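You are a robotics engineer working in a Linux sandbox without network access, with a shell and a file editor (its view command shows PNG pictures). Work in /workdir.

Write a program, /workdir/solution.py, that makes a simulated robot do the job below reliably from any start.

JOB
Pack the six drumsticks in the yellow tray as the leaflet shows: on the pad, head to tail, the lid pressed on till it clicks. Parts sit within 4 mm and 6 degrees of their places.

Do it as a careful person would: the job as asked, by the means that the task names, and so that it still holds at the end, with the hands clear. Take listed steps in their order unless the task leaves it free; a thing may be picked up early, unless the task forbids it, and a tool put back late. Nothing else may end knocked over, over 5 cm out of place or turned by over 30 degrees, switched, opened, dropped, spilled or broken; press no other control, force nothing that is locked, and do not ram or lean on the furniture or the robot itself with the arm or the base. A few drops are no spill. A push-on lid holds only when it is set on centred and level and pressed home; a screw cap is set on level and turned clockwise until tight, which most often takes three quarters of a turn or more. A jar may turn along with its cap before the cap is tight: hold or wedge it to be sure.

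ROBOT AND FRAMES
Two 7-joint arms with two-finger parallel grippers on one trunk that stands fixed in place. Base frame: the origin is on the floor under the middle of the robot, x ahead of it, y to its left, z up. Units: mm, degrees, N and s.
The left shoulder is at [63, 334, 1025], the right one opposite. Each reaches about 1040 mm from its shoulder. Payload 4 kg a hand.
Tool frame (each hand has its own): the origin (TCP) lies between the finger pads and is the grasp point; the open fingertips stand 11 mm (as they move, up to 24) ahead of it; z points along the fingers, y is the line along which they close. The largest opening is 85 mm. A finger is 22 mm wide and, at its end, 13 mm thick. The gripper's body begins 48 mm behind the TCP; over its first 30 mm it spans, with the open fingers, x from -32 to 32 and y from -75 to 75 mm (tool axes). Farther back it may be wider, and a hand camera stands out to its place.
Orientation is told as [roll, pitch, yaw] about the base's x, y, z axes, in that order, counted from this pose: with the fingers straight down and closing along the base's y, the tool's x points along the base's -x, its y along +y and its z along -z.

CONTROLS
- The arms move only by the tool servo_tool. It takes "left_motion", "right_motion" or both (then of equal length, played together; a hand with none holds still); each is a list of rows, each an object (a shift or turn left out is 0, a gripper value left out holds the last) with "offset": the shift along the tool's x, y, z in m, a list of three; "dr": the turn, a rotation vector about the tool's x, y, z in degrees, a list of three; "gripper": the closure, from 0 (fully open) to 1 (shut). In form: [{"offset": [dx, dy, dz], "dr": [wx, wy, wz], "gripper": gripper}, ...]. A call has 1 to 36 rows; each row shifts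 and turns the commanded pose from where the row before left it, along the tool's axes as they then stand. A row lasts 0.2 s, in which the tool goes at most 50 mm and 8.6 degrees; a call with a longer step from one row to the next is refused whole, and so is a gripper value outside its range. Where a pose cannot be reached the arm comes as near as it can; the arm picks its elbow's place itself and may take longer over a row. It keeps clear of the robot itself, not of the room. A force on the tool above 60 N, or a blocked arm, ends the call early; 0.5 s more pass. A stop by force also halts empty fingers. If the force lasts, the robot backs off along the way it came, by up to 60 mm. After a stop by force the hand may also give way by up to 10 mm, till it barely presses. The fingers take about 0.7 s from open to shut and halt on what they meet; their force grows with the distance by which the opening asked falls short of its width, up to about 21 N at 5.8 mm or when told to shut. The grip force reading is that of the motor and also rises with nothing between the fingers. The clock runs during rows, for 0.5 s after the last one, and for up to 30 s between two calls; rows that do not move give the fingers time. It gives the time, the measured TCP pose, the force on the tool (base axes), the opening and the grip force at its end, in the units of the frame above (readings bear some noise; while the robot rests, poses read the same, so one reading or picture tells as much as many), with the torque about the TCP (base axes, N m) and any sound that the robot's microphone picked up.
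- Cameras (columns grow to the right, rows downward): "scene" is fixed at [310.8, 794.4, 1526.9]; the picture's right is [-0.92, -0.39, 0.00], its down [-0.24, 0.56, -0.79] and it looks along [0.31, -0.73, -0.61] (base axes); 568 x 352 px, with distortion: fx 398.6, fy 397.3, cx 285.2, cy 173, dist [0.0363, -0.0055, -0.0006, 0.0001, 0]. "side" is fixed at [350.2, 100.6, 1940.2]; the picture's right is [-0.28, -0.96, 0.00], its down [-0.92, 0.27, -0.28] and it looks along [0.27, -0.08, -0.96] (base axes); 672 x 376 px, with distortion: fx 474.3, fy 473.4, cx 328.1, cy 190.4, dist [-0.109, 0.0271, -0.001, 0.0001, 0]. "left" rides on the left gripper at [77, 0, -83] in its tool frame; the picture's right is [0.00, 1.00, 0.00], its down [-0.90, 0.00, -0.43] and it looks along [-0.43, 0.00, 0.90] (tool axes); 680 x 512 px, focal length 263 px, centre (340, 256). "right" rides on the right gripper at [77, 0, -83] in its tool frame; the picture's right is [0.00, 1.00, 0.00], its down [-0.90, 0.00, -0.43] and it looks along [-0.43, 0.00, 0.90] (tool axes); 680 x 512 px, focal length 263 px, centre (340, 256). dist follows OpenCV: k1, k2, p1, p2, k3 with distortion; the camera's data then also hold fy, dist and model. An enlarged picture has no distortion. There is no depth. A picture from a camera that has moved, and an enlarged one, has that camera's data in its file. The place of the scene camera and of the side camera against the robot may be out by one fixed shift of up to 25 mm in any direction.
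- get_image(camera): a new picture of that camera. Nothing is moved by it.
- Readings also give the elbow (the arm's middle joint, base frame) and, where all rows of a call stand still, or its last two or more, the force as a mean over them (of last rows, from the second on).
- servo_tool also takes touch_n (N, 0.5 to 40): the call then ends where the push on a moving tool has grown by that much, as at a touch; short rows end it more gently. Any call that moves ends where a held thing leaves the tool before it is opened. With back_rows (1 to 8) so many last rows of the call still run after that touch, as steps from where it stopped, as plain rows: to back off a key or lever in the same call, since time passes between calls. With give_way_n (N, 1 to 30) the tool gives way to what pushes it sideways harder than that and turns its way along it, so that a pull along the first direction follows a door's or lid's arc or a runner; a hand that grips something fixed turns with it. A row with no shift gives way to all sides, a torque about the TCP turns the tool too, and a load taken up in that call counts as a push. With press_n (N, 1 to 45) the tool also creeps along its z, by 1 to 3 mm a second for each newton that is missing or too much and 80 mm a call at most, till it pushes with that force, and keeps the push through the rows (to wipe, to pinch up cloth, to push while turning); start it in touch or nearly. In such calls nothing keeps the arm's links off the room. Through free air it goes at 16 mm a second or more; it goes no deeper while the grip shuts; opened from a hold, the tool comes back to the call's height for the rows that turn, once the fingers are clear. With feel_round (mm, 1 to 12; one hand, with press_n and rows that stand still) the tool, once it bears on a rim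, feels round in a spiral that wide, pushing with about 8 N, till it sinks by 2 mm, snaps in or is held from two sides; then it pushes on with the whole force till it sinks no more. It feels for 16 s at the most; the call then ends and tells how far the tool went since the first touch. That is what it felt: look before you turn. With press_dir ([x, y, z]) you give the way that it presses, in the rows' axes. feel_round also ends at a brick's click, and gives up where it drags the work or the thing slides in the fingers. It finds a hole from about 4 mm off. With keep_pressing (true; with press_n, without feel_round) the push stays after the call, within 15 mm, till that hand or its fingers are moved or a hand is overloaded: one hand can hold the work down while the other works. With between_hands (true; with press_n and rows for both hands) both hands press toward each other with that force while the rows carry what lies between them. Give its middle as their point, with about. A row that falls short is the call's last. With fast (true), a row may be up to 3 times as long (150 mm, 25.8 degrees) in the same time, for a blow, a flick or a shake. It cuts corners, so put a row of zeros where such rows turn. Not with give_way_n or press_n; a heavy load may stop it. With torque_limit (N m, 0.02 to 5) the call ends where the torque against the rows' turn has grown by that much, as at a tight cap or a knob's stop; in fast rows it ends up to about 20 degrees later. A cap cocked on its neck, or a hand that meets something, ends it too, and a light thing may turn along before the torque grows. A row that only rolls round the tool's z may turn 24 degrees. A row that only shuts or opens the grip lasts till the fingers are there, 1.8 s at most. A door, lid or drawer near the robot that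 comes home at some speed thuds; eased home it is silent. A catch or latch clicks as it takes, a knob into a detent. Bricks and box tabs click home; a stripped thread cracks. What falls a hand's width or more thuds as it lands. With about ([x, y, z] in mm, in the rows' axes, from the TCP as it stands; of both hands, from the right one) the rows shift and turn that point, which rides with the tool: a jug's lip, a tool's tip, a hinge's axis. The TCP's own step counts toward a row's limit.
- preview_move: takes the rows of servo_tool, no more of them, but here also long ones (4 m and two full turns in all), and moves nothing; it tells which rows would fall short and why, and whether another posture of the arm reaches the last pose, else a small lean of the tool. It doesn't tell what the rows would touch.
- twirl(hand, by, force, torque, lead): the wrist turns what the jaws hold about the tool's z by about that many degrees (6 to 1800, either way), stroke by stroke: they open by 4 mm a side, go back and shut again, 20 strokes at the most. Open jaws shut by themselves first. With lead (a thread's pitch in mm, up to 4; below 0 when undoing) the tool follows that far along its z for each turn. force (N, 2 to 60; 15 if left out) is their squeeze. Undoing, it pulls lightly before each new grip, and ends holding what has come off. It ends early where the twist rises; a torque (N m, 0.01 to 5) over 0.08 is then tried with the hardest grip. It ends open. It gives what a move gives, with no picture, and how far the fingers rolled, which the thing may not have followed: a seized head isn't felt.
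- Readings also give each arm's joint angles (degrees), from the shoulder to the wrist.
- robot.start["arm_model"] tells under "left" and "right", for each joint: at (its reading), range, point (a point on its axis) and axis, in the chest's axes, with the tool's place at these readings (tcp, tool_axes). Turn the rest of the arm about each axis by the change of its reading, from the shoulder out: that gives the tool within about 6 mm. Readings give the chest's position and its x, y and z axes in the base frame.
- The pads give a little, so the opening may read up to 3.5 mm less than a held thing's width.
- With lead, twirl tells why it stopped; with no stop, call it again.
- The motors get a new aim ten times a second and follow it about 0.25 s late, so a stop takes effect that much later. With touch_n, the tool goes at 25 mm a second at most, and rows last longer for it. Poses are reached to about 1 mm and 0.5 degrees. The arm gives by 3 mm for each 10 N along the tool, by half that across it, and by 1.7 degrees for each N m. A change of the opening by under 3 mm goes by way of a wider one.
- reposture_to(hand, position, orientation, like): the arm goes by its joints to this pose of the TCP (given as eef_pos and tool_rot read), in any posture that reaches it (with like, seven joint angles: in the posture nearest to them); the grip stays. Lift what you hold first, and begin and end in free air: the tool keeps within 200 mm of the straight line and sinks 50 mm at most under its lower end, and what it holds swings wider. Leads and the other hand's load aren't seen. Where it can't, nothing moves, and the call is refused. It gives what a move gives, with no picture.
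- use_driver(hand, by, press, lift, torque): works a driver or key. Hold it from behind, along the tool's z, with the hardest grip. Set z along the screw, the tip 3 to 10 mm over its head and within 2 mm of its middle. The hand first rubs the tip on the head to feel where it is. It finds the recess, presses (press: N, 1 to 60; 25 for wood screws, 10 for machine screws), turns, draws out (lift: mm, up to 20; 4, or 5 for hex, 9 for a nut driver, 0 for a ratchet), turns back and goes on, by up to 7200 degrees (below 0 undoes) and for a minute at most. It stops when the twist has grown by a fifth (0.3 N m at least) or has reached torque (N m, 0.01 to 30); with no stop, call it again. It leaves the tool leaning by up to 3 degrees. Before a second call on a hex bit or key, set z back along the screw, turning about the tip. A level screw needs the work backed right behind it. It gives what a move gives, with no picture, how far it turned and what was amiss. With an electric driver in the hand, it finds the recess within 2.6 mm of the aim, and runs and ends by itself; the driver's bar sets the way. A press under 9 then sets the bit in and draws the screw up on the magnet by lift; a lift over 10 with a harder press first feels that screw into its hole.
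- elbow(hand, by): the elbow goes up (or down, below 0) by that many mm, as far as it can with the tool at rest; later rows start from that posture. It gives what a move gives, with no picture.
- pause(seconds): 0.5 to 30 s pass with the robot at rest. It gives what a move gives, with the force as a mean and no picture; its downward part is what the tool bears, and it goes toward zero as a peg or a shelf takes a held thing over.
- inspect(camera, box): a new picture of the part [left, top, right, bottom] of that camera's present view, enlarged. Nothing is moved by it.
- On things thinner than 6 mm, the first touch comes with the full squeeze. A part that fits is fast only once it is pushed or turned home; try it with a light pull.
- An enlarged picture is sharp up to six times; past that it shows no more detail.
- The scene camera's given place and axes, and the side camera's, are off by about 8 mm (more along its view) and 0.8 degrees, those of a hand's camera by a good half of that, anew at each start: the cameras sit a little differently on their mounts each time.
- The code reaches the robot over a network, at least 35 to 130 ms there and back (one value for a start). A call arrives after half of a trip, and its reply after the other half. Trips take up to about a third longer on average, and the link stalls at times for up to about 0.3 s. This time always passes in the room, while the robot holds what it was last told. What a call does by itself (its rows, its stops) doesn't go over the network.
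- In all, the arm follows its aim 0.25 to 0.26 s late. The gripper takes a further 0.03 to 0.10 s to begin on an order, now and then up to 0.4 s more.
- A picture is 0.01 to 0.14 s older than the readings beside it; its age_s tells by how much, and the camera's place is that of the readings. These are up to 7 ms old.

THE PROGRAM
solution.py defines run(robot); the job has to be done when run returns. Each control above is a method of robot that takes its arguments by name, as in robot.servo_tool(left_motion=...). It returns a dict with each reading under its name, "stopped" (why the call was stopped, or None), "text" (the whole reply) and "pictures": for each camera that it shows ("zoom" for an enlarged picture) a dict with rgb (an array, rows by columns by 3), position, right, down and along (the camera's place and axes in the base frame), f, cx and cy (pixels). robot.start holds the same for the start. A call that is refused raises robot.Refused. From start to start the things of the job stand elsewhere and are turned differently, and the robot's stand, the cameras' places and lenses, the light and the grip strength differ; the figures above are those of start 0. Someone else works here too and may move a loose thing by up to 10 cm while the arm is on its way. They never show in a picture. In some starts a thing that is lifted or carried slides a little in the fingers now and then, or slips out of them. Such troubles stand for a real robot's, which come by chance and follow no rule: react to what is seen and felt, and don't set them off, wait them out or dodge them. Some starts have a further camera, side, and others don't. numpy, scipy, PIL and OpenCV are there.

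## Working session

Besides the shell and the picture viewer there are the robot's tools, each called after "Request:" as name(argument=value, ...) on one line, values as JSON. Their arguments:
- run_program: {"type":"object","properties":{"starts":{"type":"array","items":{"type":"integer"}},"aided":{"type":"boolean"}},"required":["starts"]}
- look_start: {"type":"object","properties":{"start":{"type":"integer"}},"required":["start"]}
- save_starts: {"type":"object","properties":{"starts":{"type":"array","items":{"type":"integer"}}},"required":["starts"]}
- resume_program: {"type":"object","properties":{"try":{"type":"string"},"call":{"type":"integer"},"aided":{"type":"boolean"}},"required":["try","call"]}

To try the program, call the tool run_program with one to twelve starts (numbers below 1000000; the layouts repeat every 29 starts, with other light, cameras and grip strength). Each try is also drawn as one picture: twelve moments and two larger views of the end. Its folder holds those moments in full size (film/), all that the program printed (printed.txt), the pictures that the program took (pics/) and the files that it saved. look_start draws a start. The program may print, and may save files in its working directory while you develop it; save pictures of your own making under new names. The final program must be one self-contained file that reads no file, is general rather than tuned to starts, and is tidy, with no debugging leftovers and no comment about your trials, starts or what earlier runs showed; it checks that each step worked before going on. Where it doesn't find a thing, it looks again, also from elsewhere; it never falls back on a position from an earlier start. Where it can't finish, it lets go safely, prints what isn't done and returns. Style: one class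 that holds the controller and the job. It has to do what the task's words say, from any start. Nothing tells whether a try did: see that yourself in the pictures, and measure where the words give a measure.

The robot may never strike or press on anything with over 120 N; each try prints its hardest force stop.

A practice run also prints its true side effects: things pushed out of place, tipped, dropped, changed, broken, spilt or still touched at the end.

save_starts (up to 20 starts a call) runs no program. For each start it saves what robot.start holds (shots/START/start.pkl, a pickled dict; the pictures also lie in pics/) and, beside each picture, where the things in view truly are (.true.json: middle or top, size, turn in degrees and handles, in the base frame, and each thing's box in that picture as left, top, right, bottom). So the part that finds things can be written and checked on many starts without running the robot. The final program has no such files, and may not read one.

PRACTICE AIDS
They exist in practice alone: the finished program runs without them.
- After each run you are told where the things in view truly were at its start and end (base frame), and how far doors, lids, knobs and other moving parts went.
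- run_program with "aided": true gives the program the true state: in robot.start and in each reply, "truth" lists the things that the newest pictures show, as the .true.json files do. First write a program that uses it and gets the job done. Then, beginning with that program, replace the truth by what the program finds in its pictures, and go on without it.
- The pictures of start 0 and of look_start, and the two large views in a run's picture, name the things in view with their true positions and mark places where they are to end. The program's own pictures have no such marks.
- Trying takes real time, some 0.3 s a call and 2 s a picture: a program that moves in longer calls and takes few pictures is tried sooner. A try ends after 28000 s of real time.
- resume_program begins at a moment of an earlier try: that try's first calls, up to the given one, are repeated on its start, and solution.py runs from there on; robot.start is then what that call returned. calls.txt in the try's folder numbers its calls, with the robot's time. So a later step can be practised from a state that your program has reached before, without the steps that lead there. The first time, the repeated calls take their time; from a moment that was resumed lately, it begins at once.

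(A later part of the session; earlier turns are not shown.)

```bash
cd /workdir && sed -n 1150,1513p dev/sol.py
```

```text
            if kind != step.kind or kind == 'lid' or kind == 'drumstick' and not self.lies_flat(pose):
                return self.best(self.set_aside(kind, pose) + self.pushes(kind, pose))
            if kind == 'pad' and pose[2, 3] < self.counter + TRAY_FLOOR + 3 and norm(slopes(pose)) < 7:
                return self.best(self.slides_home(pose, target))
        slot = self.relief([(step.kind, target)])
        in_the_way = [pose for kind, pose in strays if self.overlaps(kind, pose, slot)]
        if len(in_the_way) > 1:
            farthest = max(in_the_way, key=lambda pose: norm(gap(pose, target)))
            return self.best(self.set_aside(step.kind, farthest))
        later = [self.tray @ STEPS[other].place for other in self.open_steps(step.kind) if other != index]
        table = np.reshape([min(self.least_cost(step.kind, self.level(pose), place), 2 * RELAY)
                            for pose in poses for place in later], (len(poses), len(later)))
        jobs = []
        for row, pose in enumerate(poses):
            if not in_the_way or pose is in_the_way[0]:
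                others = np.delete(table, row, axis=0)
                ahead = others[linear_sum_assignment(others)].sum()
                routes = self.routes_in(step.kind, pose, target)
                jobs += [changed(job, cost=job.cost + ahead) for job in routes]
        return self.best(jobs)

    def best(self, jobs):
        """The cheapest job that the arm can follow, if need be after easing its posture."""
        jobs = sorted((job for job in jobs if np.isfinite(job.cost)), key=lambda job: job.cost)
        for job in jobs[:6]:
            if self.rehearse(job):
                return job
        for hand in SIDES:
            self.park(hand)
        return next((job for job in jobs[:30] if self.rehearse(job)), None)

    def rehearse(self, job):
        """Asks the arm whether it can follow the whole job from its present posture."""
        hand = job.hand
        self.make_way(hand)
        start, take, give = self.tool(hand), job.pose @ job.grasp, job.target @ job.grasp
        over = raised(take, LIFT)
        fetch = self.route(hand, start, self.roll(hand), over, None)
        carry = self.route(hand, over, self.posture(hand, over).roll, raised(give, LIFT),
                           Record(kind=job.kind, held=inv(job.grasp)))
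        return self.can_follow(hand, [*fetch[::-5][::-1], take, over, *carry[::-4][::-1], give])

    def reach_for(self, job, pose):
        """The tool's pose for taking a part: the job's grasp, or higher where things lie beside it."""
        part, tool = PARTS[job.kind], pose @ job.grasp
        lift = self.headroom(tool, part.width, self.surroundings(job.kind, pose))
        return raised(tool, min(max(lift, self.wall_room(job.kind, tool)), part.spare))

    def target(self, job):
        return job.target if job.place is None else self.tray @ job.place

    def aim(self, job):
        """The tool's pose for letting go: the part level in its place, or as level as the arm
        allows, and no higher than the fingers need."""
        size, target = PARTS[job.kind].size, self.target(job)
        tilts = box(np.arange(-6, 7, 1.5), np.arange(-15, 16, 1.5), (0,))
        lifts = np.abs(np.radians(tilts[:, :2])) @ (size[1] / 2, size[0] / 2) + 0.5
        tools = target @ frame(np.outer(lifts, UP), turn(tilts)) @ inv(self.load.held)
        excess = np.maximum(self.strain(job.hand, raised(tools, CLOSE)) - 1.1, 0) * 30
        tool = tools[np.argmin(lifts + 10 * (excess + np.maximum(4 - self.room(tools), 0)))]
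        drop = self.headroom(tool, self.opening(job.hand) + 2, self.relief(self.things()))
        lead = DRIFT * drop - CREEP if job.kind == 'drumstick' else 0
        return frame(drop * UP + lead * target[:3, 0]) @ tool

    def over(self, hand, tool):
        """The pose LIFT over a tool pose, leant outwards a little if the arm is too short for it."""
        outwards = np.cross(unit((tool[:3, 3] - SHOULDER * (1, SIDES[hand], 1)) * (1, 1, 0)), UP)
        poses = frame(tool[:3, 3] + LIFT * UP, turn(np.outer(np.arange(9), outwards)) @ tool[:3, :3])
        return poses[np.argmin(np.maximum(self.posture(hand, poses).span, 728))]

    # ---------------------------------------------------------------------------- handling

    def withdraw(self, hand):
        self.glide(hand, self.over(hand, self.tool(hand)))

    def pick(self, job):
        """Takes the part and lifts it. False if it wasn't there or couldn't be gripped."""
        hand, kind, part = job.hand, job.kind, PARTS[job.kind]
        self.grip(hand, part.opening)
        if not self.travel(hand, self.over(hand, job.pose @ job.grasp)):
            self.misses.append(job.pose @ job.grasp)
            self.park(hand)
            return False
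        pose = self.refind(kind, job.pose, self.look(hand))
        if pose is None or not near(pose, job.pose, 12, 10):
            return False
        tool = self.reach_for(job, pose)
        if self.glide(hand, raised(tool, 30), touch_n=5):
            self.settle(hand, tool)
        pose = self.refind(kind, pose, self.look(hand))
        leeway = (8, 4, 5.5, 7, 7, 7)
        if pose is not None and norm(gap(self.tool(hand), self.reach_for(job, pose)) / leeway) < 1:
            self.grip(hand, part.width - SQUEEZE)
            if self.fills_fingers(hand, kind):
                self.loose[kind] = [other for other in self.loose[kind] if other is not pose]
                self.load = Record(kind=kind, held=inv(self.tool(hand)) @ pose)
                self.examined = [other for other in self.examined if not self.among(other, [pose], 20)]
                job.pose = pose
                self.note_rest(kind, pose)
            else:
                self.grip(hand, part.opening)
        if self.load is None:
            self.misses.append(tool)
        self.withdraw(hand)
        return self.load is not None

    def note_rest(self, kind, pose):
        """Keeps the place from which a part is taken, if parts can be put down there again."""
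        rest = self.laid_flat(pose) if kind == 'drumstick' else self.level(pose)
        fit = self.lies_flat(pose) if kind == 'drumstick' else not self.rests[kind]
        if fit and not self.among(rest, self.rests[kind], 20):
            self.rests[kind].append(rest)

    def fills_fingers(self, hand, kind):
        return abs(self.opening(hand) - PARTS[kind].width) < SQUEEZE - 2.5

    def holding(self, hand):
        """Whether the part is still in the fingers; if not, notes where it was lost."""
        if self.load and self.opening(hand) < PARTS[self.load.kind].width - SQUEEZE + 2:
            print(f'A {self.load.kind} has slipped out of the fingers.')
            self.grip(hand, PARTS[self.load.kind].width + 5)
            self.lost_at, self.load = (self.tool(hand) @ self.load.held)[:3, 3], None
        return self.load is not None

    def check_load(self, job, seek=False):
        """Measures, in one picture, how the part sits in the fingers and where the tray is."""
        hand, kind = job.hand, job.kind
        if not self.holding(hand):
            return False
        picture = self.look(hand)
        fit = self.refit(kind, self.tool(hand) @ self.load.held, [picture], HELD)
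        if not self.sure(fit, 0.5, in_view=0.25):
            return False
        self.load.held = inv(self.tool(hand)) @ fit.pose
        eye = (inv(fit.pose) @ self.camera(picture))[:3, 3]
        self.cover(picture, moved(fit.pose, self.outline(kind, eye)[0]))
        return job.place is None or self.track_tray(picture, seek)

    def lower(self, job):
        """Brings the part down to where it is let go, aiming anew on the way."""
        hand = job.hand
        if not self.glide(hand, raised(self.aim(job), 40), touch_n=5):
            return False
        for height in (CLOSE,) if job.kind == 'lid' else (CLOSE, 0):
            for _ in range(3):
                free = self.settle(hand, raised(self.aim(job), height), touch=3)
                if not self.check_load(job):
                    return False
                goal = raised(self.aim(job), height)
                if not near(self.tool(hand), goal, 5, 6) or height and not free:
                    return False
                if not free or near(self.tool(hand), goal, 1.2, 1.5):
                    break
        return True

    def press(self, job):
        """Sets the lid on the tray and presses it till it clicks."""
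        hand, seat = job.hand, self.aim(job)
        self.clicked = False
        self.glide(hand, raised(seat, -5), stride=2, touch_n=4)
        if not self.holding(hand) or not near(self.tool(hand), seat, 6.5):
            return False
        still = {f'{hand}_motion': [{}] * 8, 'press_dir': (-self.tool(hand)[2, :3]).tolist()}
        for force in (22, 30, 38):
            if not self.clicked:
                self.call('servo_tool', press_n=force, **still)
        self.call('servo_tool', press_n=1, **still)
        return self.clicked

    def let_go(self, hand):
        """Opens the fingers and lifts the hand; gives the pose in which the part was left."""
        pose = self.tool(hand) @ self.load.held
        self.grip(hand, self.opening(hand) + 9)
        self.load = None
        self.withdraw(hand)
        return pose

    def deliver(self, job):
        """Puts the held part in its place in the tray. False if it slipped out or doesn't go in."""
        hand = job.hand
        for _ in range(3):
            if not self.holding(hand):
                break
            self.travel(hand, self.over(hand, self.aim(job)))
            if self.check_load(job, seek=True) and near(self.tool(hand), raised(self.aim(job), LIFT), 15, 15):
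                if self.lower(job) and (job.kind != 'lid' or self.press(job)):
                    self.let_go(hand)
                    return True
                self.withdraw(hand)
        return False

    def set_down(self, job):
        """Sets what the hand still holds down at the job's target, going by touch."""
        hand = job.hand
        if self.holding(hand):
            self.travel(hand, self.over(hand, self.aim(job)))
        self.check_load(job)
        if self.holding(hand):
            tool = self.aim(job)
            if self.glide(hand, raised(tool, CLOSE), touch_n=4):
                self.glide(hand, raised(tool, -8), stride=2, touch_n=2.5)
        if self.holding(hand):
            pose = self.let_go(hand)
            if job.kind == 'drumstick':
                pose = self.rolled(self.laid_flat(pose), self.twist(pose))
            self.refind(job.kind, pose, self.look(hand))

    def put_back(self, job):
        """Sets down a part that doesn't go in: where it came from, at a rest or, if the arm
        reaches none of these, right under the hand."""
        hand = job.hand
        if not self.holding(hand):
            return
        self.misses.append(job.pose @ job.grasp)
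        below = self.level(self.tool(hand) @ self.load.held)
        below[2, 3] = self.counter
        for target in (job.pose, *self.free_rests(job.kind), below):
            back = changed(job, target=target, place=None)
            give = self.aim(back)
            way = self.route(hand, self.tool(hand), self.roll(hand), self.over(hand, give), self.load)
            if self.room(give) > 0 and self.can_follow(hand, [*way[::-2][::-1], give]):
                break
        self.set_down(back)

    def slide(self, job):
        """Sets the fingertips down by touch, beside the pad or on it, and slides it."""
        def stand(pose):
            return (pose if job.sliding == 'under' else self.on_floor(pose)) @ job.grasp

        hand = job.hand
        self.grip(hand, STRADDLE)
        if not self.travel(hand, self.over(hand, stand(job.pose))):
            self.park(hand)
            return
        picture = self.look(hand)
        pose = self.refind('pad', job.pose, picture)
        if pose is None or not near(pose, job.pose, 6, 10):
            return
        if job.place is not None and not self.track_tray(picture):
            return
        if self.settle(hand, raised(stand(pose), 9), touch=3):
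            self.glide(hand, raised(stand(pose), -5), stride=1, touch_n=1.5)
        shift = self.on_floor(self.target(job)) @ inv(self.on_floor(pose))
        if job.sliding == 'under':
            self.glide(hand, shift @ self.tool(hand), stride=1, press_n=3)
        elif near(self.tool(hand), stand(pose), 6.5):
            tool = raised(self.tool(hand), fingertip(PAD[1]) - fingertip(STRADDLE) + 0.6)
            self.glide(hand, tool)
            self.grip(hand, PAD[1] - 4)
            self.glide(hand, raised(tool, 1.3))
            self.glide(hand, shift @ raised(tool, 1.3), stride=2)
            self.grip(hand, STRADDLE)
        self.withdraw(hand)
        self.loose['pad'], self.misses, self.doubts = [], [], 0
        if job.place is None:
            self.refind('pad', shift @ pose, self.look(hand))

    def push(self, job):
        """Sets the fingertips down beside the tray's wall and pushes the tray along."""
        hand, tool = job.hand, job.pose @ job.grasp
        self.misses.append(tool)
        self.grip(hand, NARROW)
        if not self.travel(hand, self.over(hand, tool)):
            self.park(hand)
        elif self.track_tray(self.look(hand)) and near(self.tray, job.pose, 8, 5):
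            tool = self.tray @ job.grasp
            if self.glide(hand, raised(tool, 20), touch_n=4):
                self.settle(hand, tool, touch=3)
            if near(self.tool(hand), tool, 3):
                self.glide(hand, job.target @ job.grasp, stride=2, touch_n=12)
                way = (self.tool(hand) - tool)[:3, 3] * (1, 1, 0)
                shift = way - STANDOFF * unit(way)
                self.tray, self.pushed = frame(shift) @ self.tray, self.pushed + shift
                self.glide(hand, frame(shift) @ tool)
                self.doubts = 0
            self.withdraw(hand)
        self.grip(hand, STRADDLE)

    # ----------------------------------------------------------------------------- the job

    def missing(self, kind):
        return len(self.loose[kind]) < len(self.open_steps(kind))

    def forget(self, kind, pose):
        """Strikes a part off the list, so that it is sought afresh."""
        self.loose[kind] = [other for other in self.loose[kind] if not self.among(other, [pose], 30)]
        self.lost_at, self.doubts = pose[:3, 3], 0

    def carry_out(self, job, index):
        """Does one job and looks at what came of it."""
        self.job, self.lost_at = job, None
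        self.doubts += 1
        if job.sliding == 'tray':
            self.push(job)
        elif job.sliding:
            self.begun = max(self.begun, 1)
            self.slide(job)
        elif self.pick(job):
            self.doubts = 0
            if job.place is None:
                self.set_down(job)
            else:
                self.begun = max(self.begun, index + 1)
                if self.deliver(job) and job.kind == 'lid':
                    self.packed.add(index)
                    return
                self.put_back(job)
        if self.doubts > 1 and self.lost_at is None:
            self.forget(job.kind, job.pose)
        if self.lost_at is not None and self.missing(job.kind):
            self.seek(job.hand, job.kind, self.lost_at)
        touched = [job.pose[:3, 3], self.tool(job.hand)[:3, 3]] + [self.lost_at] * (self.lost_at is not None)
        covered = any(self.over_tray('lid', lid) for lid in self.loose['lid'])
        if not covered and min(norm((point - self.tray[:3, 3])[:2]) for point in touched) < 220:
            if not self.review(job.hand):
                self.survey(job.kind)
                self.review(job.hand)

    def pack(self):
        """Works through the leaflet's steps; returns what stood in the way, or None."""
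        if not self.get_bearings():
            return 'the tray or the leaflet could not be measured'
        hand, searches, tries = 'right', 0, 0
        while len(self.packed) < len(STEPS):
            index = min(set(range(len(STEPS))) - self.packed)
            kind = STEPS[index].kind
            if tries == 60:
                return 'too many tries failed'
            self.examine_moved(hand)
            job = None if self.missing(kind) and searches < 2 else self.choose(index)
            if job:
                hand, searches, tries = job.hand, 0, tries + 1
                self.carry_out(job, index)
                continue
            if searches == 5:
                return f'a {kind} is missing or out of reach'
            if searches % 2:
                self.survey(kind)
            else:
                self.review(hand)
                self.seek(hand, kind, self.tray[:3, 3])
            searches += 1
        return None

    def run(self):
        try:
            trouble = self.pack()
        except self.robot.Refused as refusal:
            trouble = f'a move was refused ({refusal})'
        except (ValueError, cv2.error) as error:
            trouble = f'a measurement failed ({error})'
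        if self.load:
            self.put_back(self.job)
        for hand in sorted(SIDES, key=self.opening):
            self.park(hand)
        if trouble:
            left = [STEPS[index].kind for index in range(len(STEPS)) if index not in self.packed]
            print(f'Not finished: {trouble}. Still to do: {", ".join(left)}.')
        else:
            print('Six drumsticks are packed on the pad and the lid has clicked.')


def run(robot):
    Packer(robot).run()
```

Request:
run_program(starts=[1065,1066,1067,1068,1069,1070,1071,1072,1073,1074,1075,1076])

```text
start 1065: the program ran to its end; ended at 504 s after 366 calls; force stops 0; side effects: none; picture: runs/045_start1065/film.png
truly, at the start (base frame, mm): yellow meat tray middle [625.0, -40.0, 855.0], turned 19.0 degrees; white soaker pad middle [557.0, 306.0, 859.0], turned -86.0 degrees; chicken drumstick middle [576.0, -257.0, 862.0], turned 7.0 degrees; chicken drumstick middle [574.0, -345.0, 862.0], turned -12.0 degrees; chicken drumstick middle [578.0, -432.0, 862.0], turned 176.0 degrees; chicken drumstick middle [710.0, -259.0, 862.0], turned -174.0 degrees; chicken drumstick middle [708.0, -347.0, 862.0], turned 9.0 degrees; chicken drumstick middle [600.0, -546.0, 858.0], turned -49.0 degrees; clear pack lid middle [692.0, 316.0, 867.0], turned -86.0 degrees; steel chicken tray middle [642.0, -345.0, 846.0], turned -90.0 degrees
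truly, at the end (base frame, mm): yellow meat tray middle [623.0, -39.0, 855.0], turned 19.0 degrees; white soaker pad middle [625.0, -39.0, 845.0], turned -160.0 degrees; chicken drumstick middle [570.0, -54.0, 865.0], turned -71.0 degrees; chicken drumstick middle [536.0, -73.0, 865.0], turned 109.0 degrees; chicken drumstick middle [606.0, -47.0, 865.0], turned 109.0 degrees; chicken drumstick middle [708.0, -9.0, 865.0], turned -71.0 degrees; chicken drumstick middle [640.0, -32.0, 865.0], turned -71.0 degrees; chicken drumstick middle [676.0, -21.0, 865.0], turned 109.0 degrees; clear pack lid middle [623.0, -39.0, 887.0], turned 19.0 degrees; steel chicken tray middle [642.0, -345.0, 846.0], turned -90.0 degrees; blue parts tray middle [642.0, 312.0, 849.0], turned -86.0 degrees
Part 6, a drumstick, is not in its place yet.
A lid has slipped out of the fingers.
Six drumsticks are packed on the pad and the lid has clicked.

start 1066: the program ran to its end; ended at 375 s after 263 calls; force stops 0; side effects: none; picture: runs/045_start1066/film.png
truly, at the start (base frame, mm): yellow meat tray middle [643.0, 27.0, 855.0], turned -79.0 degrees; white soaker pad middle [607.0, 325.0, 859.0], turned -90.0 degrees; chicken drumstick middle [603.0, -534.0, 858.0], turned -39.0 degrees; chicken drumstick middle [624.0, -295.0, 862.0], turned -12.0 degrees; chicken drumstick middle [628.0, -382.0, 862.0], turned 176.0 degrees; chicken drumstick middle [760.0, -209.0, 862.0], turned -174.0 degrees; chicken drumstick middle [758.0, -297.0, 862.0], turned 9.0 degrees; chicken drumstick middle [759.0, -384.0, 862.0], turned -6.0 degrees; clear pack lid middle [742.0, 325.0, 867.0], turned -90.0 degrees; steel chicken tray middle [692.0, -295.0, 846.0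], turned -90.0 degrees
truly, at the end (base frame, mm): yellow meat tray middle [644.0, 24.0, 855.0], turned -78.0 degrees; white soaker pad middle [644.0, 24.0, 845.0], turned -78.0 degrees; chicken drumstick middle [648.0, 7.0, 865.0], turned -168.0 degrees; chicken drumstick middle [652.0, -30.0, 865.0], turned 11.0 degrees; chicken drumstick middle [662.0, -64.0, 865.0], turned -168.0 degrees; chicken drumstick middle [633.0, 79.0, 865.0], turned -168.0 degrees; chicken drumstick middle [636.0, 42.0, 865.0], turned 11.0 degrees; chicken drumstick middle [622.0, 114.0, 865.0], turned 12.0 degrees; clear pack lid middle [644.0, 24.0, 887.0], turned -78.0 degrees; blue parts tray middle [692.0, 325.0, 849.0], turned -90.0 degrees; steel chicken tray middle [692.0, -295.0, 846.0], turned -90.0 degrees
Six drumsticks are packed on the pad and the lid has clicked.

start 1067: the program ran to its end; ended at 367 s after 266 calls; force stops 0; side effects: none; picture: runs/045_start1067/film.png
truly, at the start (base frame, mm): yellow meat tray middle [627.0, 216.0, 855.0], turned -12.0 degrees; white soaker pad middle [561.0, 499.0, 859.0], turned -91.0 degrees; chicken drumstick middle [674.0, 35.0, 858.0], turned -32.0 degrees; chicken drumstick middle [574.0, -145.0, 862.0], turned -12.0 degrees; chicken drumstick middle [578.0, -232.0, 862.0], turned 176.0 degrees; chicken drumstick middle [710.0, -59.0, 862.0], turned -174.0 degrees; chicken drumstick middle [708.0, -147.0, 862.0], turned 9.0 degrees; chicken drumstick middle [709.0, -234.0, 862.0], turned -6.0 degrees; clear pack lid middle [696.0, 496.0, 867.0], turned -91.0 degrees; steel chicken tray middle [642.0, -145.0, 846.0], turned -90.0 degrees; blue parts tray middle [646.0, 497.0, 849.0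], turned -91.0 degrees; drumstick pack leaflet middle [882.0, 140.0, 973.0], turned -90.0 degrees
truly, at the end (base frame, mm): yellow meat tray middle [630.0, 214.0, 855.0], turned -12.0 degrees; white soaker pad middle [629.0, 214.0, 845.0], turned -12.0 degrees; chicken drumstick middle [576.0, 229.0, 865.0], turned -101.0 degrees; chicken drumstick middle [683.0, 203.0, 865.0], turned 78.0 degrees; chicken drumstick middle [649.0, 213.0, 865.0], turned -102.0 degrees; chicken drumstick middle [720.0, 197.0, 865.0], turned -102.0 degrees; chicken drumstick middle [540.0, 230.0, 865.0], turned 78.0 degrees; chicken drumstick middle [611.0, 215.0, 865.0], turned 78.0 degrees; clear pack lid middle [630.0, 214.0, 887.0], turned 168.0 degrees; blue parts tray middle [646.0, 497.0, 849.0], turned -91.0 degrees
Six drumsticks are packed on the pad and the lid has clicked.

start 1068: the program ran to its end; ended at 431 s after 295 calls; force stops 0; side effects: none; picture: runs/045_start1068/film.png
truly, at the start (base frame, mm): yellow meat tray middle [639.0, 57.0, 855.0], turned -70.0 degrees; white soaker pad middle [557.0, 375.0, 859.0], turned -90.0 degrees; chicken drumstick middle [576.0, -157.0, 862.0], turned 7.0 degrees; chicken drumstick middle [574.0, -245.0, 862.0], turned -12.0 degrees; chicken drumstick middle [578.0, -332.0, 862.0], turned 176.0 degrees; chicken drumstick middle [710.0, -159.0, 862.0], turned -174.0 degrees; chicken drumstick middle [708.0, -247.0, 862.0], turned 9.0 degrees; chicken drumstick middle [610.0, -482.0, 858.0], turned -35.0 degrees; clear pack lid middle [692.0, 375.0, 867.0], turned -90.0 degrees; steel chicken tray middle [642.0, -245.0, 846.0], turned -90.0 degrees; blue parts tray middle [642.0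, 375.0, 849.0], turned -90.0 degrees
truly, at the end (base frame, mm): yellow meat tray middle [639.0, 55.0, 855.0], turned -70.0 degrees; white soaker pad middle [640.0, 56.0, 845.0], turned -70.0 degrees; chicken drumstick middle [620.0, 108.0, 865.0], turned -160.0 degrees; chicken drumstick middle [606.0, 139.0, 865.0], turned 21.0 degrees; chicken drumstick middle [671.0, -29.0, 865.0], turned -160.0 degrees; chicken drumstick middle [647.0, 39.0, 865.0], turned -160.0 degrees; chicken drumstick middle [655.0, 3.0, 865.0], turned 20.0 degrees; chicken drumstick middle [631.0, 71.0, 865.0], turned 20.0 degrees; clear pack lid middle [639.0, 55.0, 887.0], turned 110.0 degrees; blue parts tray middle [642.0, 375.0, 849.0], turned -90.0 degrees; steel chicken tray middle [642.0, -245.0, 846.0], turned -90.0 degrees
A pad has slipped out of the fingers.
Part 1, a pad, is not in its place yet.
A lid has slipped out of the fingers.
Six drumsticks are packed on the pad and the lid has clicked.

start 1069: the program ran to its end; ended at 451 s after 324 calls; force stops 0; side effects: none; picture: runs/045_start1069/film.png
truly, at the start (base frame, mm): yellow meat tray middle [621.0, 82.0, 855.0], turned 23.0 degrees; white soaker pad middle [557.0, 375.0, 859.0], turned -90.0 degrees; chicken drumstick middle [576.0, -157.0, 862.0], turned 7.0 degrees; chicken drumstick middle [574.0, -245.0, 862.0], turned -12.0 degrees; chicken drumstick middle [578.0, -332.0, 862.0], turned 176.0 degrees; chicken drumstick middle [710.0, -159.0, 862.0], turned -174.0 degrees; chicken drumstick middle [708.0, -247.0, 862.0], turned 9.0 degrees; chicken drumstick middle [709.0, -334.0, 862.0], turned -6.0 degrees; clear pack lid middle [692.0, 375.0, 867.0], turned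 -90.0 degrees; steel chicken tray middle [642.0, -245.0, 846.0], turned -90.0 degrees
truly, at the end (base frame, mm): yellow meat tray middle [621.0, 80.0, 855.0], turned 23.0 degrees; white soaker pad middle [621.0, 82.0, 845.0], turned -157.0 degrees; chicken drumstick middle [672.0, 101.0, 865.0], turned 113.0 degrees; chicken drumstick middle [703.0, 119.0, 865.0], turned -67.0 degrees; chicken drumstick middle [538.0, 44.0, 865.0], turned 113.0 degrees; chicken drumstick middle [634.0, 89.0, 865.0], turned -66.0 degrees; chicken drumstick middle [607.0, 71.0, 865.0], turned 114.0 degrees; chicken drumstick middle [570.0, 62.0, 865.0], turned -67.0 degrees; clear pack lid middle [621.0, 80.0, 887.0], turned 23.0 degrees; blue parts tray middle [642.0, 375.0, 849.0], turned -90.0 degrees; steel chicken tray middle [642.0, -245.0, 846.0], turned -90.0 degrees
A drumstick has slipped out of the fingers.
A lid has slipped out of the fingers.
Six drumsticks are packed on the pad and the lid has clicked.

start 1070: the program ran to its end; ended at 413 s after 290 calls; force stops 0; side effects: none; picture: runs/045_start1070/film.png
truly, at the start (base frame, mm): yellow meat tray middle [667.0, 170.0, 855.0], turned 152.0 degrees; white soaker pad middle [607.0, 475.0, 859.0], turned -90.0 degrees; chicken drumstick middle [626.0, -57.0, 862.0], turned 7.0 degrees; chicken drumstick middle [624.0, -145.0, 862.0], turned -12.0 degrees; chicken drumstick middle [628.0, -232.0, 862.0], turned 176.0 degrees; chicken drumstick middle [760.0, -59.0, 862.0], turned -174.0 degrees; chicken drumstick middle [758.0, -147.0, 862.0], turned 9.0 degrees; chicken drumstick middle [759.0, -234.0, 862.0], turned -6.0 degrees; clear pack lid middle [742.0, 475.0,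 867.0], turned -90.0 degrees
truly, at the end (base frame, mm): yellow meat tray middle [668.0, 169.0, 855.0], turned 152.0 degrees; white soaker pad middle [667.0, 169.0, 845.0], turned -28.0 degrees; chicken drumstick middle [685.0, 163.0, 865.0], turned -119.0 degrees; chicken drumstick middle [716.0, 143.0, 865.0], turned 61.0 degrees; chicken drumstick middle [748.0, 128.0, 865.0], turned -119.0 degrees; chicken drumstick middle [621.0, 198.0, 865.0], turned -119.0 degrees; chicken drumstick middle [584.0, 211.0, 865.0], turned 61.0 degrees; chicken drumstick middle [651.0, 176.0, 865.0], turned 62.0 degrees; clear pack lid middle [668.0, 169.0, 887.0], turned 152.0 degrees; blue parts tray middle [692.0, 475.0, 849.0], turned -90.0 degrees
Part 5, a drumstick, is not in its place yet.
Six drumsticks are packed on the pad and the lid has clicked.

start 1071: the program ran to its end; ended at 397 s after 276 calls; force stops 0; side effects: none; picture: runs/045_start1071/film.png
truly, at the start (base frame, mm): yellow meat tray middle [608.0, 53.0, 855.0], turned -4.0 degrees; white soaker pad middle [552.0, 344.0, 859.0], turned -91.0 degrees; chicken drumstick middle [576.0, -207.0, 862.0], turned 7.0 degrees; chicken drumstick middle [574.0, -295.0, 862.0], turned -12.0 degrees; chicken drumstick middle [591.0, -512.0, 858.0], turned -144.0 degrees; chicken drumstick middle [710.0, -209.0, 862.0], turned -174.0 degrees; chicken drumstick middle [708.0, -297.0, 862.0], turned 9.0 degrees; chicken drumstick middle [709.0, -384.0, 862.0], turned -6.0 degrees; clear pack lid middle [687.0, 342.0, 867.0], turned -91.0 degrees; blue parts tray middle [637.0, 343.0, 849.0], turned -91.0 degrees; steel chicken tray middle [642.0, -295.0, 846.0], turned -90.0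 degrees
truly, at the end (base frame, mm): yellow meat tray middle [610.0, 52.0, 855.0], turned -4.0 degrees; white soaker pad middle [610.0, 53.0, 845.0], turned 175.0 degrees; chicken drumstick middle [702.0, 48.0, 865.0], turned -95.0 degrees; chicken drumstick middle [666.0, 46.0, 865.0], turned 85.0 degrees; chicken drumstick middle [558.0, 59.0, 865.0], turned -95.0 degrees; chicken drumstick middle [628.0, 53.0, 865.0], turned -95.0 degrees; chicken drumstick middle [519.0, 57.0, 865.0], turned 85.0 degrees; chicken drumstick middle [592.0, 50.0, 865.0], turned 86.0 degrees; clear pack lid middle [610.0, 52.0, 887.0], turned -4.0 degrees; blue parts tray middle [637.0, 343.0, 849.0], turned -91.0 degrees; steel chicken tray middle [642.0, -295.0, 846.0], turned -90.0 degrees
Part 6, a drumstick, is not in its place yet.
Six drumsticks are packed on the pad and the lid has clicked.

start 1072: the program ran to its end; ended at 440 s after 325 calls; force stops 0; side effects: none; picture: runs/045_start1072/film.png
truly, at the start (base frame, mm): yellow meat tray middle [687.0, 142.0, 855.0], turned -179.0 degrees; white soaker pad middle [607.0, 375.0, 859.0], turned -90.0 degrees; chicken drumstick middle [626.0, -157.0, 862.0], turned 7.0 degrees; chicken drumstick middle [624.0, -245.0, 862.0], turned -12.0 degrees; chicken drumstick middle [628.0, -332.0, 862.0], turned 176.0 degrees; chicken drumstick middle [760.0, -159.0, 862.0], turned -174.0 degrees; chicken drumstick middle [725.0, 8.0, 858.0], turned -178.0 degrees; chicken drumstick middle [692.0, -462.0, 858.0], turned -2.0 degrees; clear pack lid middle [742.0, 375.0, 867.0], turned -90.0 degrees
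truly, at the end (base frame, mm): yellow meat tray middle [689.0, 142.0, 855.0], turned -179.0 degrees; white soaker pad middle [688.0, 142.0, 845.0], turned -179.0 degrees; chicken drumstick middle [707.0, 147.0, 865.0], turned -89.0 degrees; chicken drumstick middle [777.0, 146.0, 865.0], turned -88.0 degrees; chicken drumstick middle [597.0, 140.0, 865.0], turned 90.0 degrees; chicken drumstick middle [634.0, 143.0, 865.0], turned -90.0 degrees; chicken drumstick middle [744.0, 141.0, 865.0], turned 90.0 degrees; chicken drumstick middle [670.0, 139.0, 865.0], turned 90.0 degrees; clear pack lid middle [689.0, 142.0, 887.0], turned -179.0 degrees; blue parts tray middle [692.0, 375.0, 849.0], turned -90.0 degrees; steel chicken tray middle [692.0, -245.0, 846.0], turned -90.0 degrees
Part 5, a drumstick, is not in its place yet.
Six drumsticks are packed on the pad and the lid has clicked.

start 1073: the program ran to its end; ended at 334 s after 239 calls; force stops 0; side effects: none; picture: runs/045_start1073/film.png
truly, at the start (base frame, mm): yellow meat tray middle [617.0, 26.0, 855.0], turned -38.0 degrees; white soaker pad middle [554.0, 358.0, 859.0], turned -88.0 degrees; chicken drumstick middle [576.0, -207.0, 862.0], turned 7.0 degrees; chicken drumstick middle [574.0, -295.0, 862.0], turned -12.0 degrees; chicken drumstick middle [578.0, -382.0, 862.0], turned 176.0 degrees; chicken drumstick middle [710.0, -209.0, 862.0], turned -174.0 degrees; chicken drumstick middle [708.0, -297.0, 862.0], turned 9.0 degrees; chicken drumstick middle [709.0, -384.0, 862.0], turned -6.0 degrees; clear pack lid middle [689.0, 363.0, 867.0], turned -88.0 degrees; steel chicken tray middle [642.0, -295.0, 846.0], turned -90.0 degrees; blue parts tray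 middle [639.0, 361.0, 849.0], turned -88.0 degrees
truly, at the end (base frame, mm): yellow meat tray middle [618.0, 26.0, 855.0], turned -38.0 degrees; white soaker pad middle [617.0, 25.0, 845.0], turned 142.0 degrees; chicken drumstick middle [602.0, 34.0, 865.0], turned 52.0 degrees; chicken drumstick middle [576.0, 61.0, 865.0], turned -128.0 degrees; chicken drumstick middle [633.0, 17.0, 865.0], turned -128.0 degrees; chicken drumstick middle [690.0, -30.0, 865.0], turned -129.0 degrees; chicken drumstick middle [659.0, -10.0, 865.0], turned 52.0 degrees; chicken drumstick middle [543.0, 81.0, 865.0], turned 51.0 degrees; clear pack lid middle [618.0, 26.0, 887.0], turned 142.0 degrees; blue parts tray middle [639.0, 361.0, 849.0], turned -88.0 degrees; steel chicken tray middle [642.0, -295.0, 846.0], turned -90.0 degrees
Six drumsticks are packed on the pad and the lid has clicked.

start 1074: the program ran to its end; ended at 576 s after 416 calls; force stops 0; side effects: none; picture: runs/045_start1074/film.png
truly, at the start (base frame, mm): yellow meat tray middle [630.0, 102.0, 855.0], turned 119.0 degrees; white soaker pad middle [557.0, 425.0, 859.0], turned -90.0 degrees; chicken drumstick middle [592.0, -414.0, 858.0], turned -33.0 degrees; chicken drumstick middle [574.0, -195.0, 862.0], turned -12.0 degrees; chicken drumstick middle [578.0, -282.0, 862.0], turned 176.0 degrees; chicken drumstick middle [710.0, -109.0, 862.0], turned -174.0 degrees; chicken drumstick middle [708.0, -197.0, 862.0], turned 9.0 degrees; chicken drumstick middle [709.0, -284.0, 862.0], turned -6.0 degrees; clear pack lid middle [692.0, 425.0, 867.0], turned -90.0 degrees; steel chicken tray middle [642.0, -195.0, 846.0], turned -90.0 degrees; blue parts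 tray middle [642.0, 425.0, 849.0], turned -90.0 degrees
truly, at the end (base frame, mm): yellow meat tray middle [631.0, 102.0, 855.0], turned 119.0 degrees; white soaker pad middle [632.0, 102.0, 845.0], turned -61.0 degrees; chicken drumstick middle [584.0, 181.0, 865.0], turned 29.0 degrees; chicken drumstick middle [606.0, 150.0, 865.0], turned -151.0 degrees; chicken drumstick middle [678.0, 23.0, 865.0], turned -151.0 degrees; chicken drumstick middle [641.0, 86.0, 865.0], turned -151.0 degrees; chicken drumstick middle [620.0, 116.0, 865.0], turned 29.0 degrees; chicken drumstick middle [655.0, 52.0, 865.0], turned 29.0 degrees; clear pack lid middle [631.0, 102.0, 887.0], turned 119.0 degrees; blue parts tray middle [642.0, 425.0, 849.0], turned -90.0 degrees; steel chicken tray middle [642.0, -195.0, 846.0], turned -90.0 degrees
A drumstick has slipped out of the fingers.
A drumstick has slipped out of the fingers.
Part 3, a drumstick, is not in its place yet.
Part 6, a drumstick, is not in its place yet.
Part 6, a drumstick, is not in its place yet.
Part 3, a drumstick, is not in its place yet.
Part 6, a drumstick, is not in its place yet.
Part 6, a drumstick, is not in its place yet.
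Six drumsticks are packed on the pad and the lid has clicked.

start 1075: the program ran to its end; ended at 371 s after 247 calls; force stops 0; side effects: none; picture: runs/045_start1075/film.png
truly, at the start (base frame, mm): yellow meat tray middle [718.0, 96.0, 855.0], turned 85.0 degrees; white soaker pad middle [607.0, 375.0, 859.0], turned -90.0 degrees; chicken drumstick middle [626.0, -157.0, 862.0], turned 7.0 degrees; chicken drumstick middle [624.0, -245.0, 862.0], turned -12.0 degrees; chicken drumstick middle [628.0, -332.0, 862.0], turned 176.0 degrees; chicken drumstick middle [760.0, -159.0, 862.0], turned -174.0 degrees; chicken drumstick middle [758.0, -247.0, 862.0], turned 9.0 degrees; chicken drumstick middle [759.0, -423.0, 858.0], turned 15.0 degrees; clear pack lid middle [742.0, 375.0, 867.0], turned -90.0 degrees; steel chicken tray middle [692.0, -245.0, 846.0], turned -90.0 degrees
truly, at the end (base frame, mm): yellow meat tray middle [718.0, 97.0, 855.0], turned 85.0 degrees; white soaker pad middle [717.0, 97.0, 845.0], turned -95.0 degrees; chicken drumstick middle [722.0, 187.0, 865.0], turned -5.0 degrees; chicken drumstick middle [719.0, 78.0, 865.0], turned 174.0 degrees; chicken drumstick middle [711.0, 6.0, 865.0], turned 175.0 degrees; chicken drumstick middle [725.0, 151.0, 865.0], turned 175.0 degrees; chicken drumstick middle [715.0, 113.0, 865.0], turned -4.0 degrees; chicken drumstick middle [712.0, 43.0, 865.0], turned -5.0 degrees; clear pack lid middle [718.0, 97.0, 887.0], turned -95.0 degrees; blue parts tray middle [692.0, 375.0, 849.0], turned -90.0 degrees; steel chicken tray middle [692.0, -245.0, 846.0], turned -90.0 degrees
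Six drumsticks are packed on the pad and the lid has clicked.

start 1076: the program ran to its end; ended at 378 s after 269 calls; force stops 0; side effects: none; picture: runs/045_start1076/film.png
truly, at the start (base frame, mm): yellow meat tray middle [631.0, 29.0, 855.0], turned 134.0 degrees; white soaker pad middle [557.0, 325.0, 859.0], turned -90.0 degrees; chicken drumstick middle [561.0, -279.0, 862.0], turned 135.0 degrees; chicken drumstick middle [543.0, -504.0, 858.0], turned -170.0 degrees; chicken drumstick middle [578.0, -382.0, 862.0], turned 176.0 degrees; chicken drumstick middle [710.0, -209.0, 862.0], turned -174.0 degrees; chicken drumstick middle [708.0, -297.0, 862.0], turned 9.0 degrees; chicken drumstick middle [709.0, -384.0, 862.0], turned -6.0 degrees; clear pack lid middle [692.0, 325.0, 867.0], turned -90.0 degrees; blue parts tray middle [642.0, 325.0, 849.0], turned -90.0 degrees; steel chicken tray middle [642.0, -295.0, 846.0], turned -90.0 degrees
truly, at the end (base frame, mm): yellow meat tray middle [632.0, 28.0, 855.0], turned 134.0 degrees; white soaker pad middle [632.0, 27.0, 845.0], turned -46.0 degrees; chicken drumstick middle [567.0, 91.0, 865.0], turned 43.0 degrees; chicken drumstick middle [594.0, 68.0, 865.0], turned -136.0 degrees; chicken drumstick middle [646.0, 16.0, 865.0], turned -136.0 degrees; chicken drumstick middle [696.0, -37.0, 865.0], turned -136.0 degrees; chicken drumstick middle [617.0, 39.0, 865.0], turned 44.0 degrees; chicken drumstick middle [668.0, -14.0, 865.0], turned 44.0 degrees; clear pack lid middle [632.0, 28.0, 887.0], turned 134.0 degrees; blue parts tray middle [642.0, 325.0, 849.0], turned -90.0 degrees; steel chicken tray middle [642.0, -295.0, 846.0], turned -90.0 degrees
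Six drumsticks are packed on the pad and the lid has clicked.
```

```bash
cd /workdir && cat dev/chk.py; python dev/chk.py <<'E'
1065: 623 -39 19;625 -39 -160;570 -54 -71;536 -73 109;606 -47 109;708 -9 -71;640 -32 -71;676 -21 109;623 -39 19
1066: 644 24 -78;644 24 -78;648 7 -168;652 -30 11;662 -64 -168;633 79 -168;636 42 11;622 114 12;644 24 -78
1067: 630 214 -12;629 214 -12;576 229 -101;683 203 78;649 213 -102;720 197 -102;540 230 78;611 215 78;630 214 168
1068: 639 55 -70;640 56 -70;620 108 -160;606 139 21;671 -29 -160;647 39 -160;655 3 20;631 71 20;639 55 110
1069: 621 80 23;621 82 -157;672 101 113;703 119 -67;538 44 113;634 89 -66;607 71 114;570 62 -67;621 80 23
1070: 668 169 152;667 169 -28;685 163 -119;716 143 61;748 128 -119;621 198 -119;584 211 61;651 176 62;668 169 152
1071: 610 52 -4;610 53 175;702 48 -95;666 46 85;558 59 -95;628 53 -95;519 57 85;592 50 86;610 52 -4
1072: 689 142 -179;688 142 -179;707 147 -89;777 146 -88;597 140 90;634 143 -90;744 141 90;670 139 90;689 142 -179
1073: 618 26 -38;617 25 142;602 34 52;576 61 -128;633 17 -128;690 -30 -129;659 -10 52;543 81 51;618 26 142
1074: 631 102 119;632 102 -61;584 181 29;606 150 -151;678 23 -151;641 86 -151;620 116 29;655 52 29;631 102 119
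1075: 718 97 85;717 97 -95;722 187 -5;719 78 174;711 6 175;725 151 175;715 113 -4;712 43 -5;718 97 -95
1076: 632 28 134;632 27 -46;567 91 43;594 68 -136;646 16 -136;696 -37 -136;617 39 44;668 -14 44;632 28 134
E
```

```text
import sys,numpy as np
w=lambda a:(a+180)%360-180
for line in sys.stdin:
    if not line.strip(): continue
    name,rest=line.split(':'); P=np.array([[float(v) for v in p.split()] for p in rest.split(';')])
    t,pad,D,lid=P[0],P[1],P[2:8],P[8]
    def loc(p):
        a=np.radians(t[2]); d=p[:2]-t[:2]; return np.array([d[0]*np.cos(a)+d[1]*np.sin(a),-d[0]*np.sin(a)+d[1]*np.cos(a),w(p[2]-t[2])])
    L=np.array(sorted((loc(p) for p in D),key=lambda l:l[0])); way=np.array([1,-1]*3)
    e=np.c_[L[:,0]-(np.arange(6)-2.5)*36.6,L[:,1]+2*way,w(L[:,2]-90*way)]
    f=lambda p:'%.1f/%.0f'%(np.hypot(*loc(p)[:2]),abs(w(2*loc(p)[2])/2))
    print(name,'drum mm',np.hypot(e[:,0],e[:,1]).round(1),'max deg',np.abs(e[:,2]).max(),'pad',f(pad),'lid',f(lid))
1065 drum mm [2.6 1.1 0.4 0.9 2.1 1.9] max deg 0.0 pad 2.0/1 lid 0.0/0
1066 drum mm [1.4 1.8 2.3 1.8 1.5 3.2] max deg 1.0 pad 0.0/0 lid 0.0/0
1067 drum mm [1.1 1.8 1.1 1.1 2.4 0.1] max deg 1.0 pad 1.0/0 lid 0.0/0
1068 drum mm [1.3 2.2 0.5 0.5 0.9 1.8] max deg 1.0 pad 1.4/0 lid 0.0/0
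1069 drum mm [1.7 1.6 2.1 3.1 1.4 2. ] max deg 1.0 pad 2.0/0 lid 0.0/0
1070 drum mm [1.7 1.6 0.8 0.2 1.6 2.4] max deg 1.0 pad 1.0/0 lid 0.0/0
1071 drum mm [0.7 2.9 1.3 0.5 1.4 0.7] max deg 1.0 pad 1.0/1 lid 0.0/0
1072 drum mm [3.5 0.1 2.7 1.  0.1 1.7] max deg 1.0 pad 1.0/0 lid 0.0/0
1073 drum mm [1.7 0.4 1.7 0.9 1.2 1.8] max deg 1.0 pad 1.4/0 lid 0.0/0
1074 drum mm [0.9 1.3 1.1 1.1 1.  0.9] max deg 0.0 pad 1.0/0 lid 0.0/0
1075 drum mm [1.1 0.9 0.8 3.5 0.6 2.4] max deg 1.0 pad 1.0/0 lid 0.0/0
1076 drum mm [1.2 1.3 0.3 1.1 1.6 1.4] max deg 1.0 pad 1.0/0 lid 0.0/0
```

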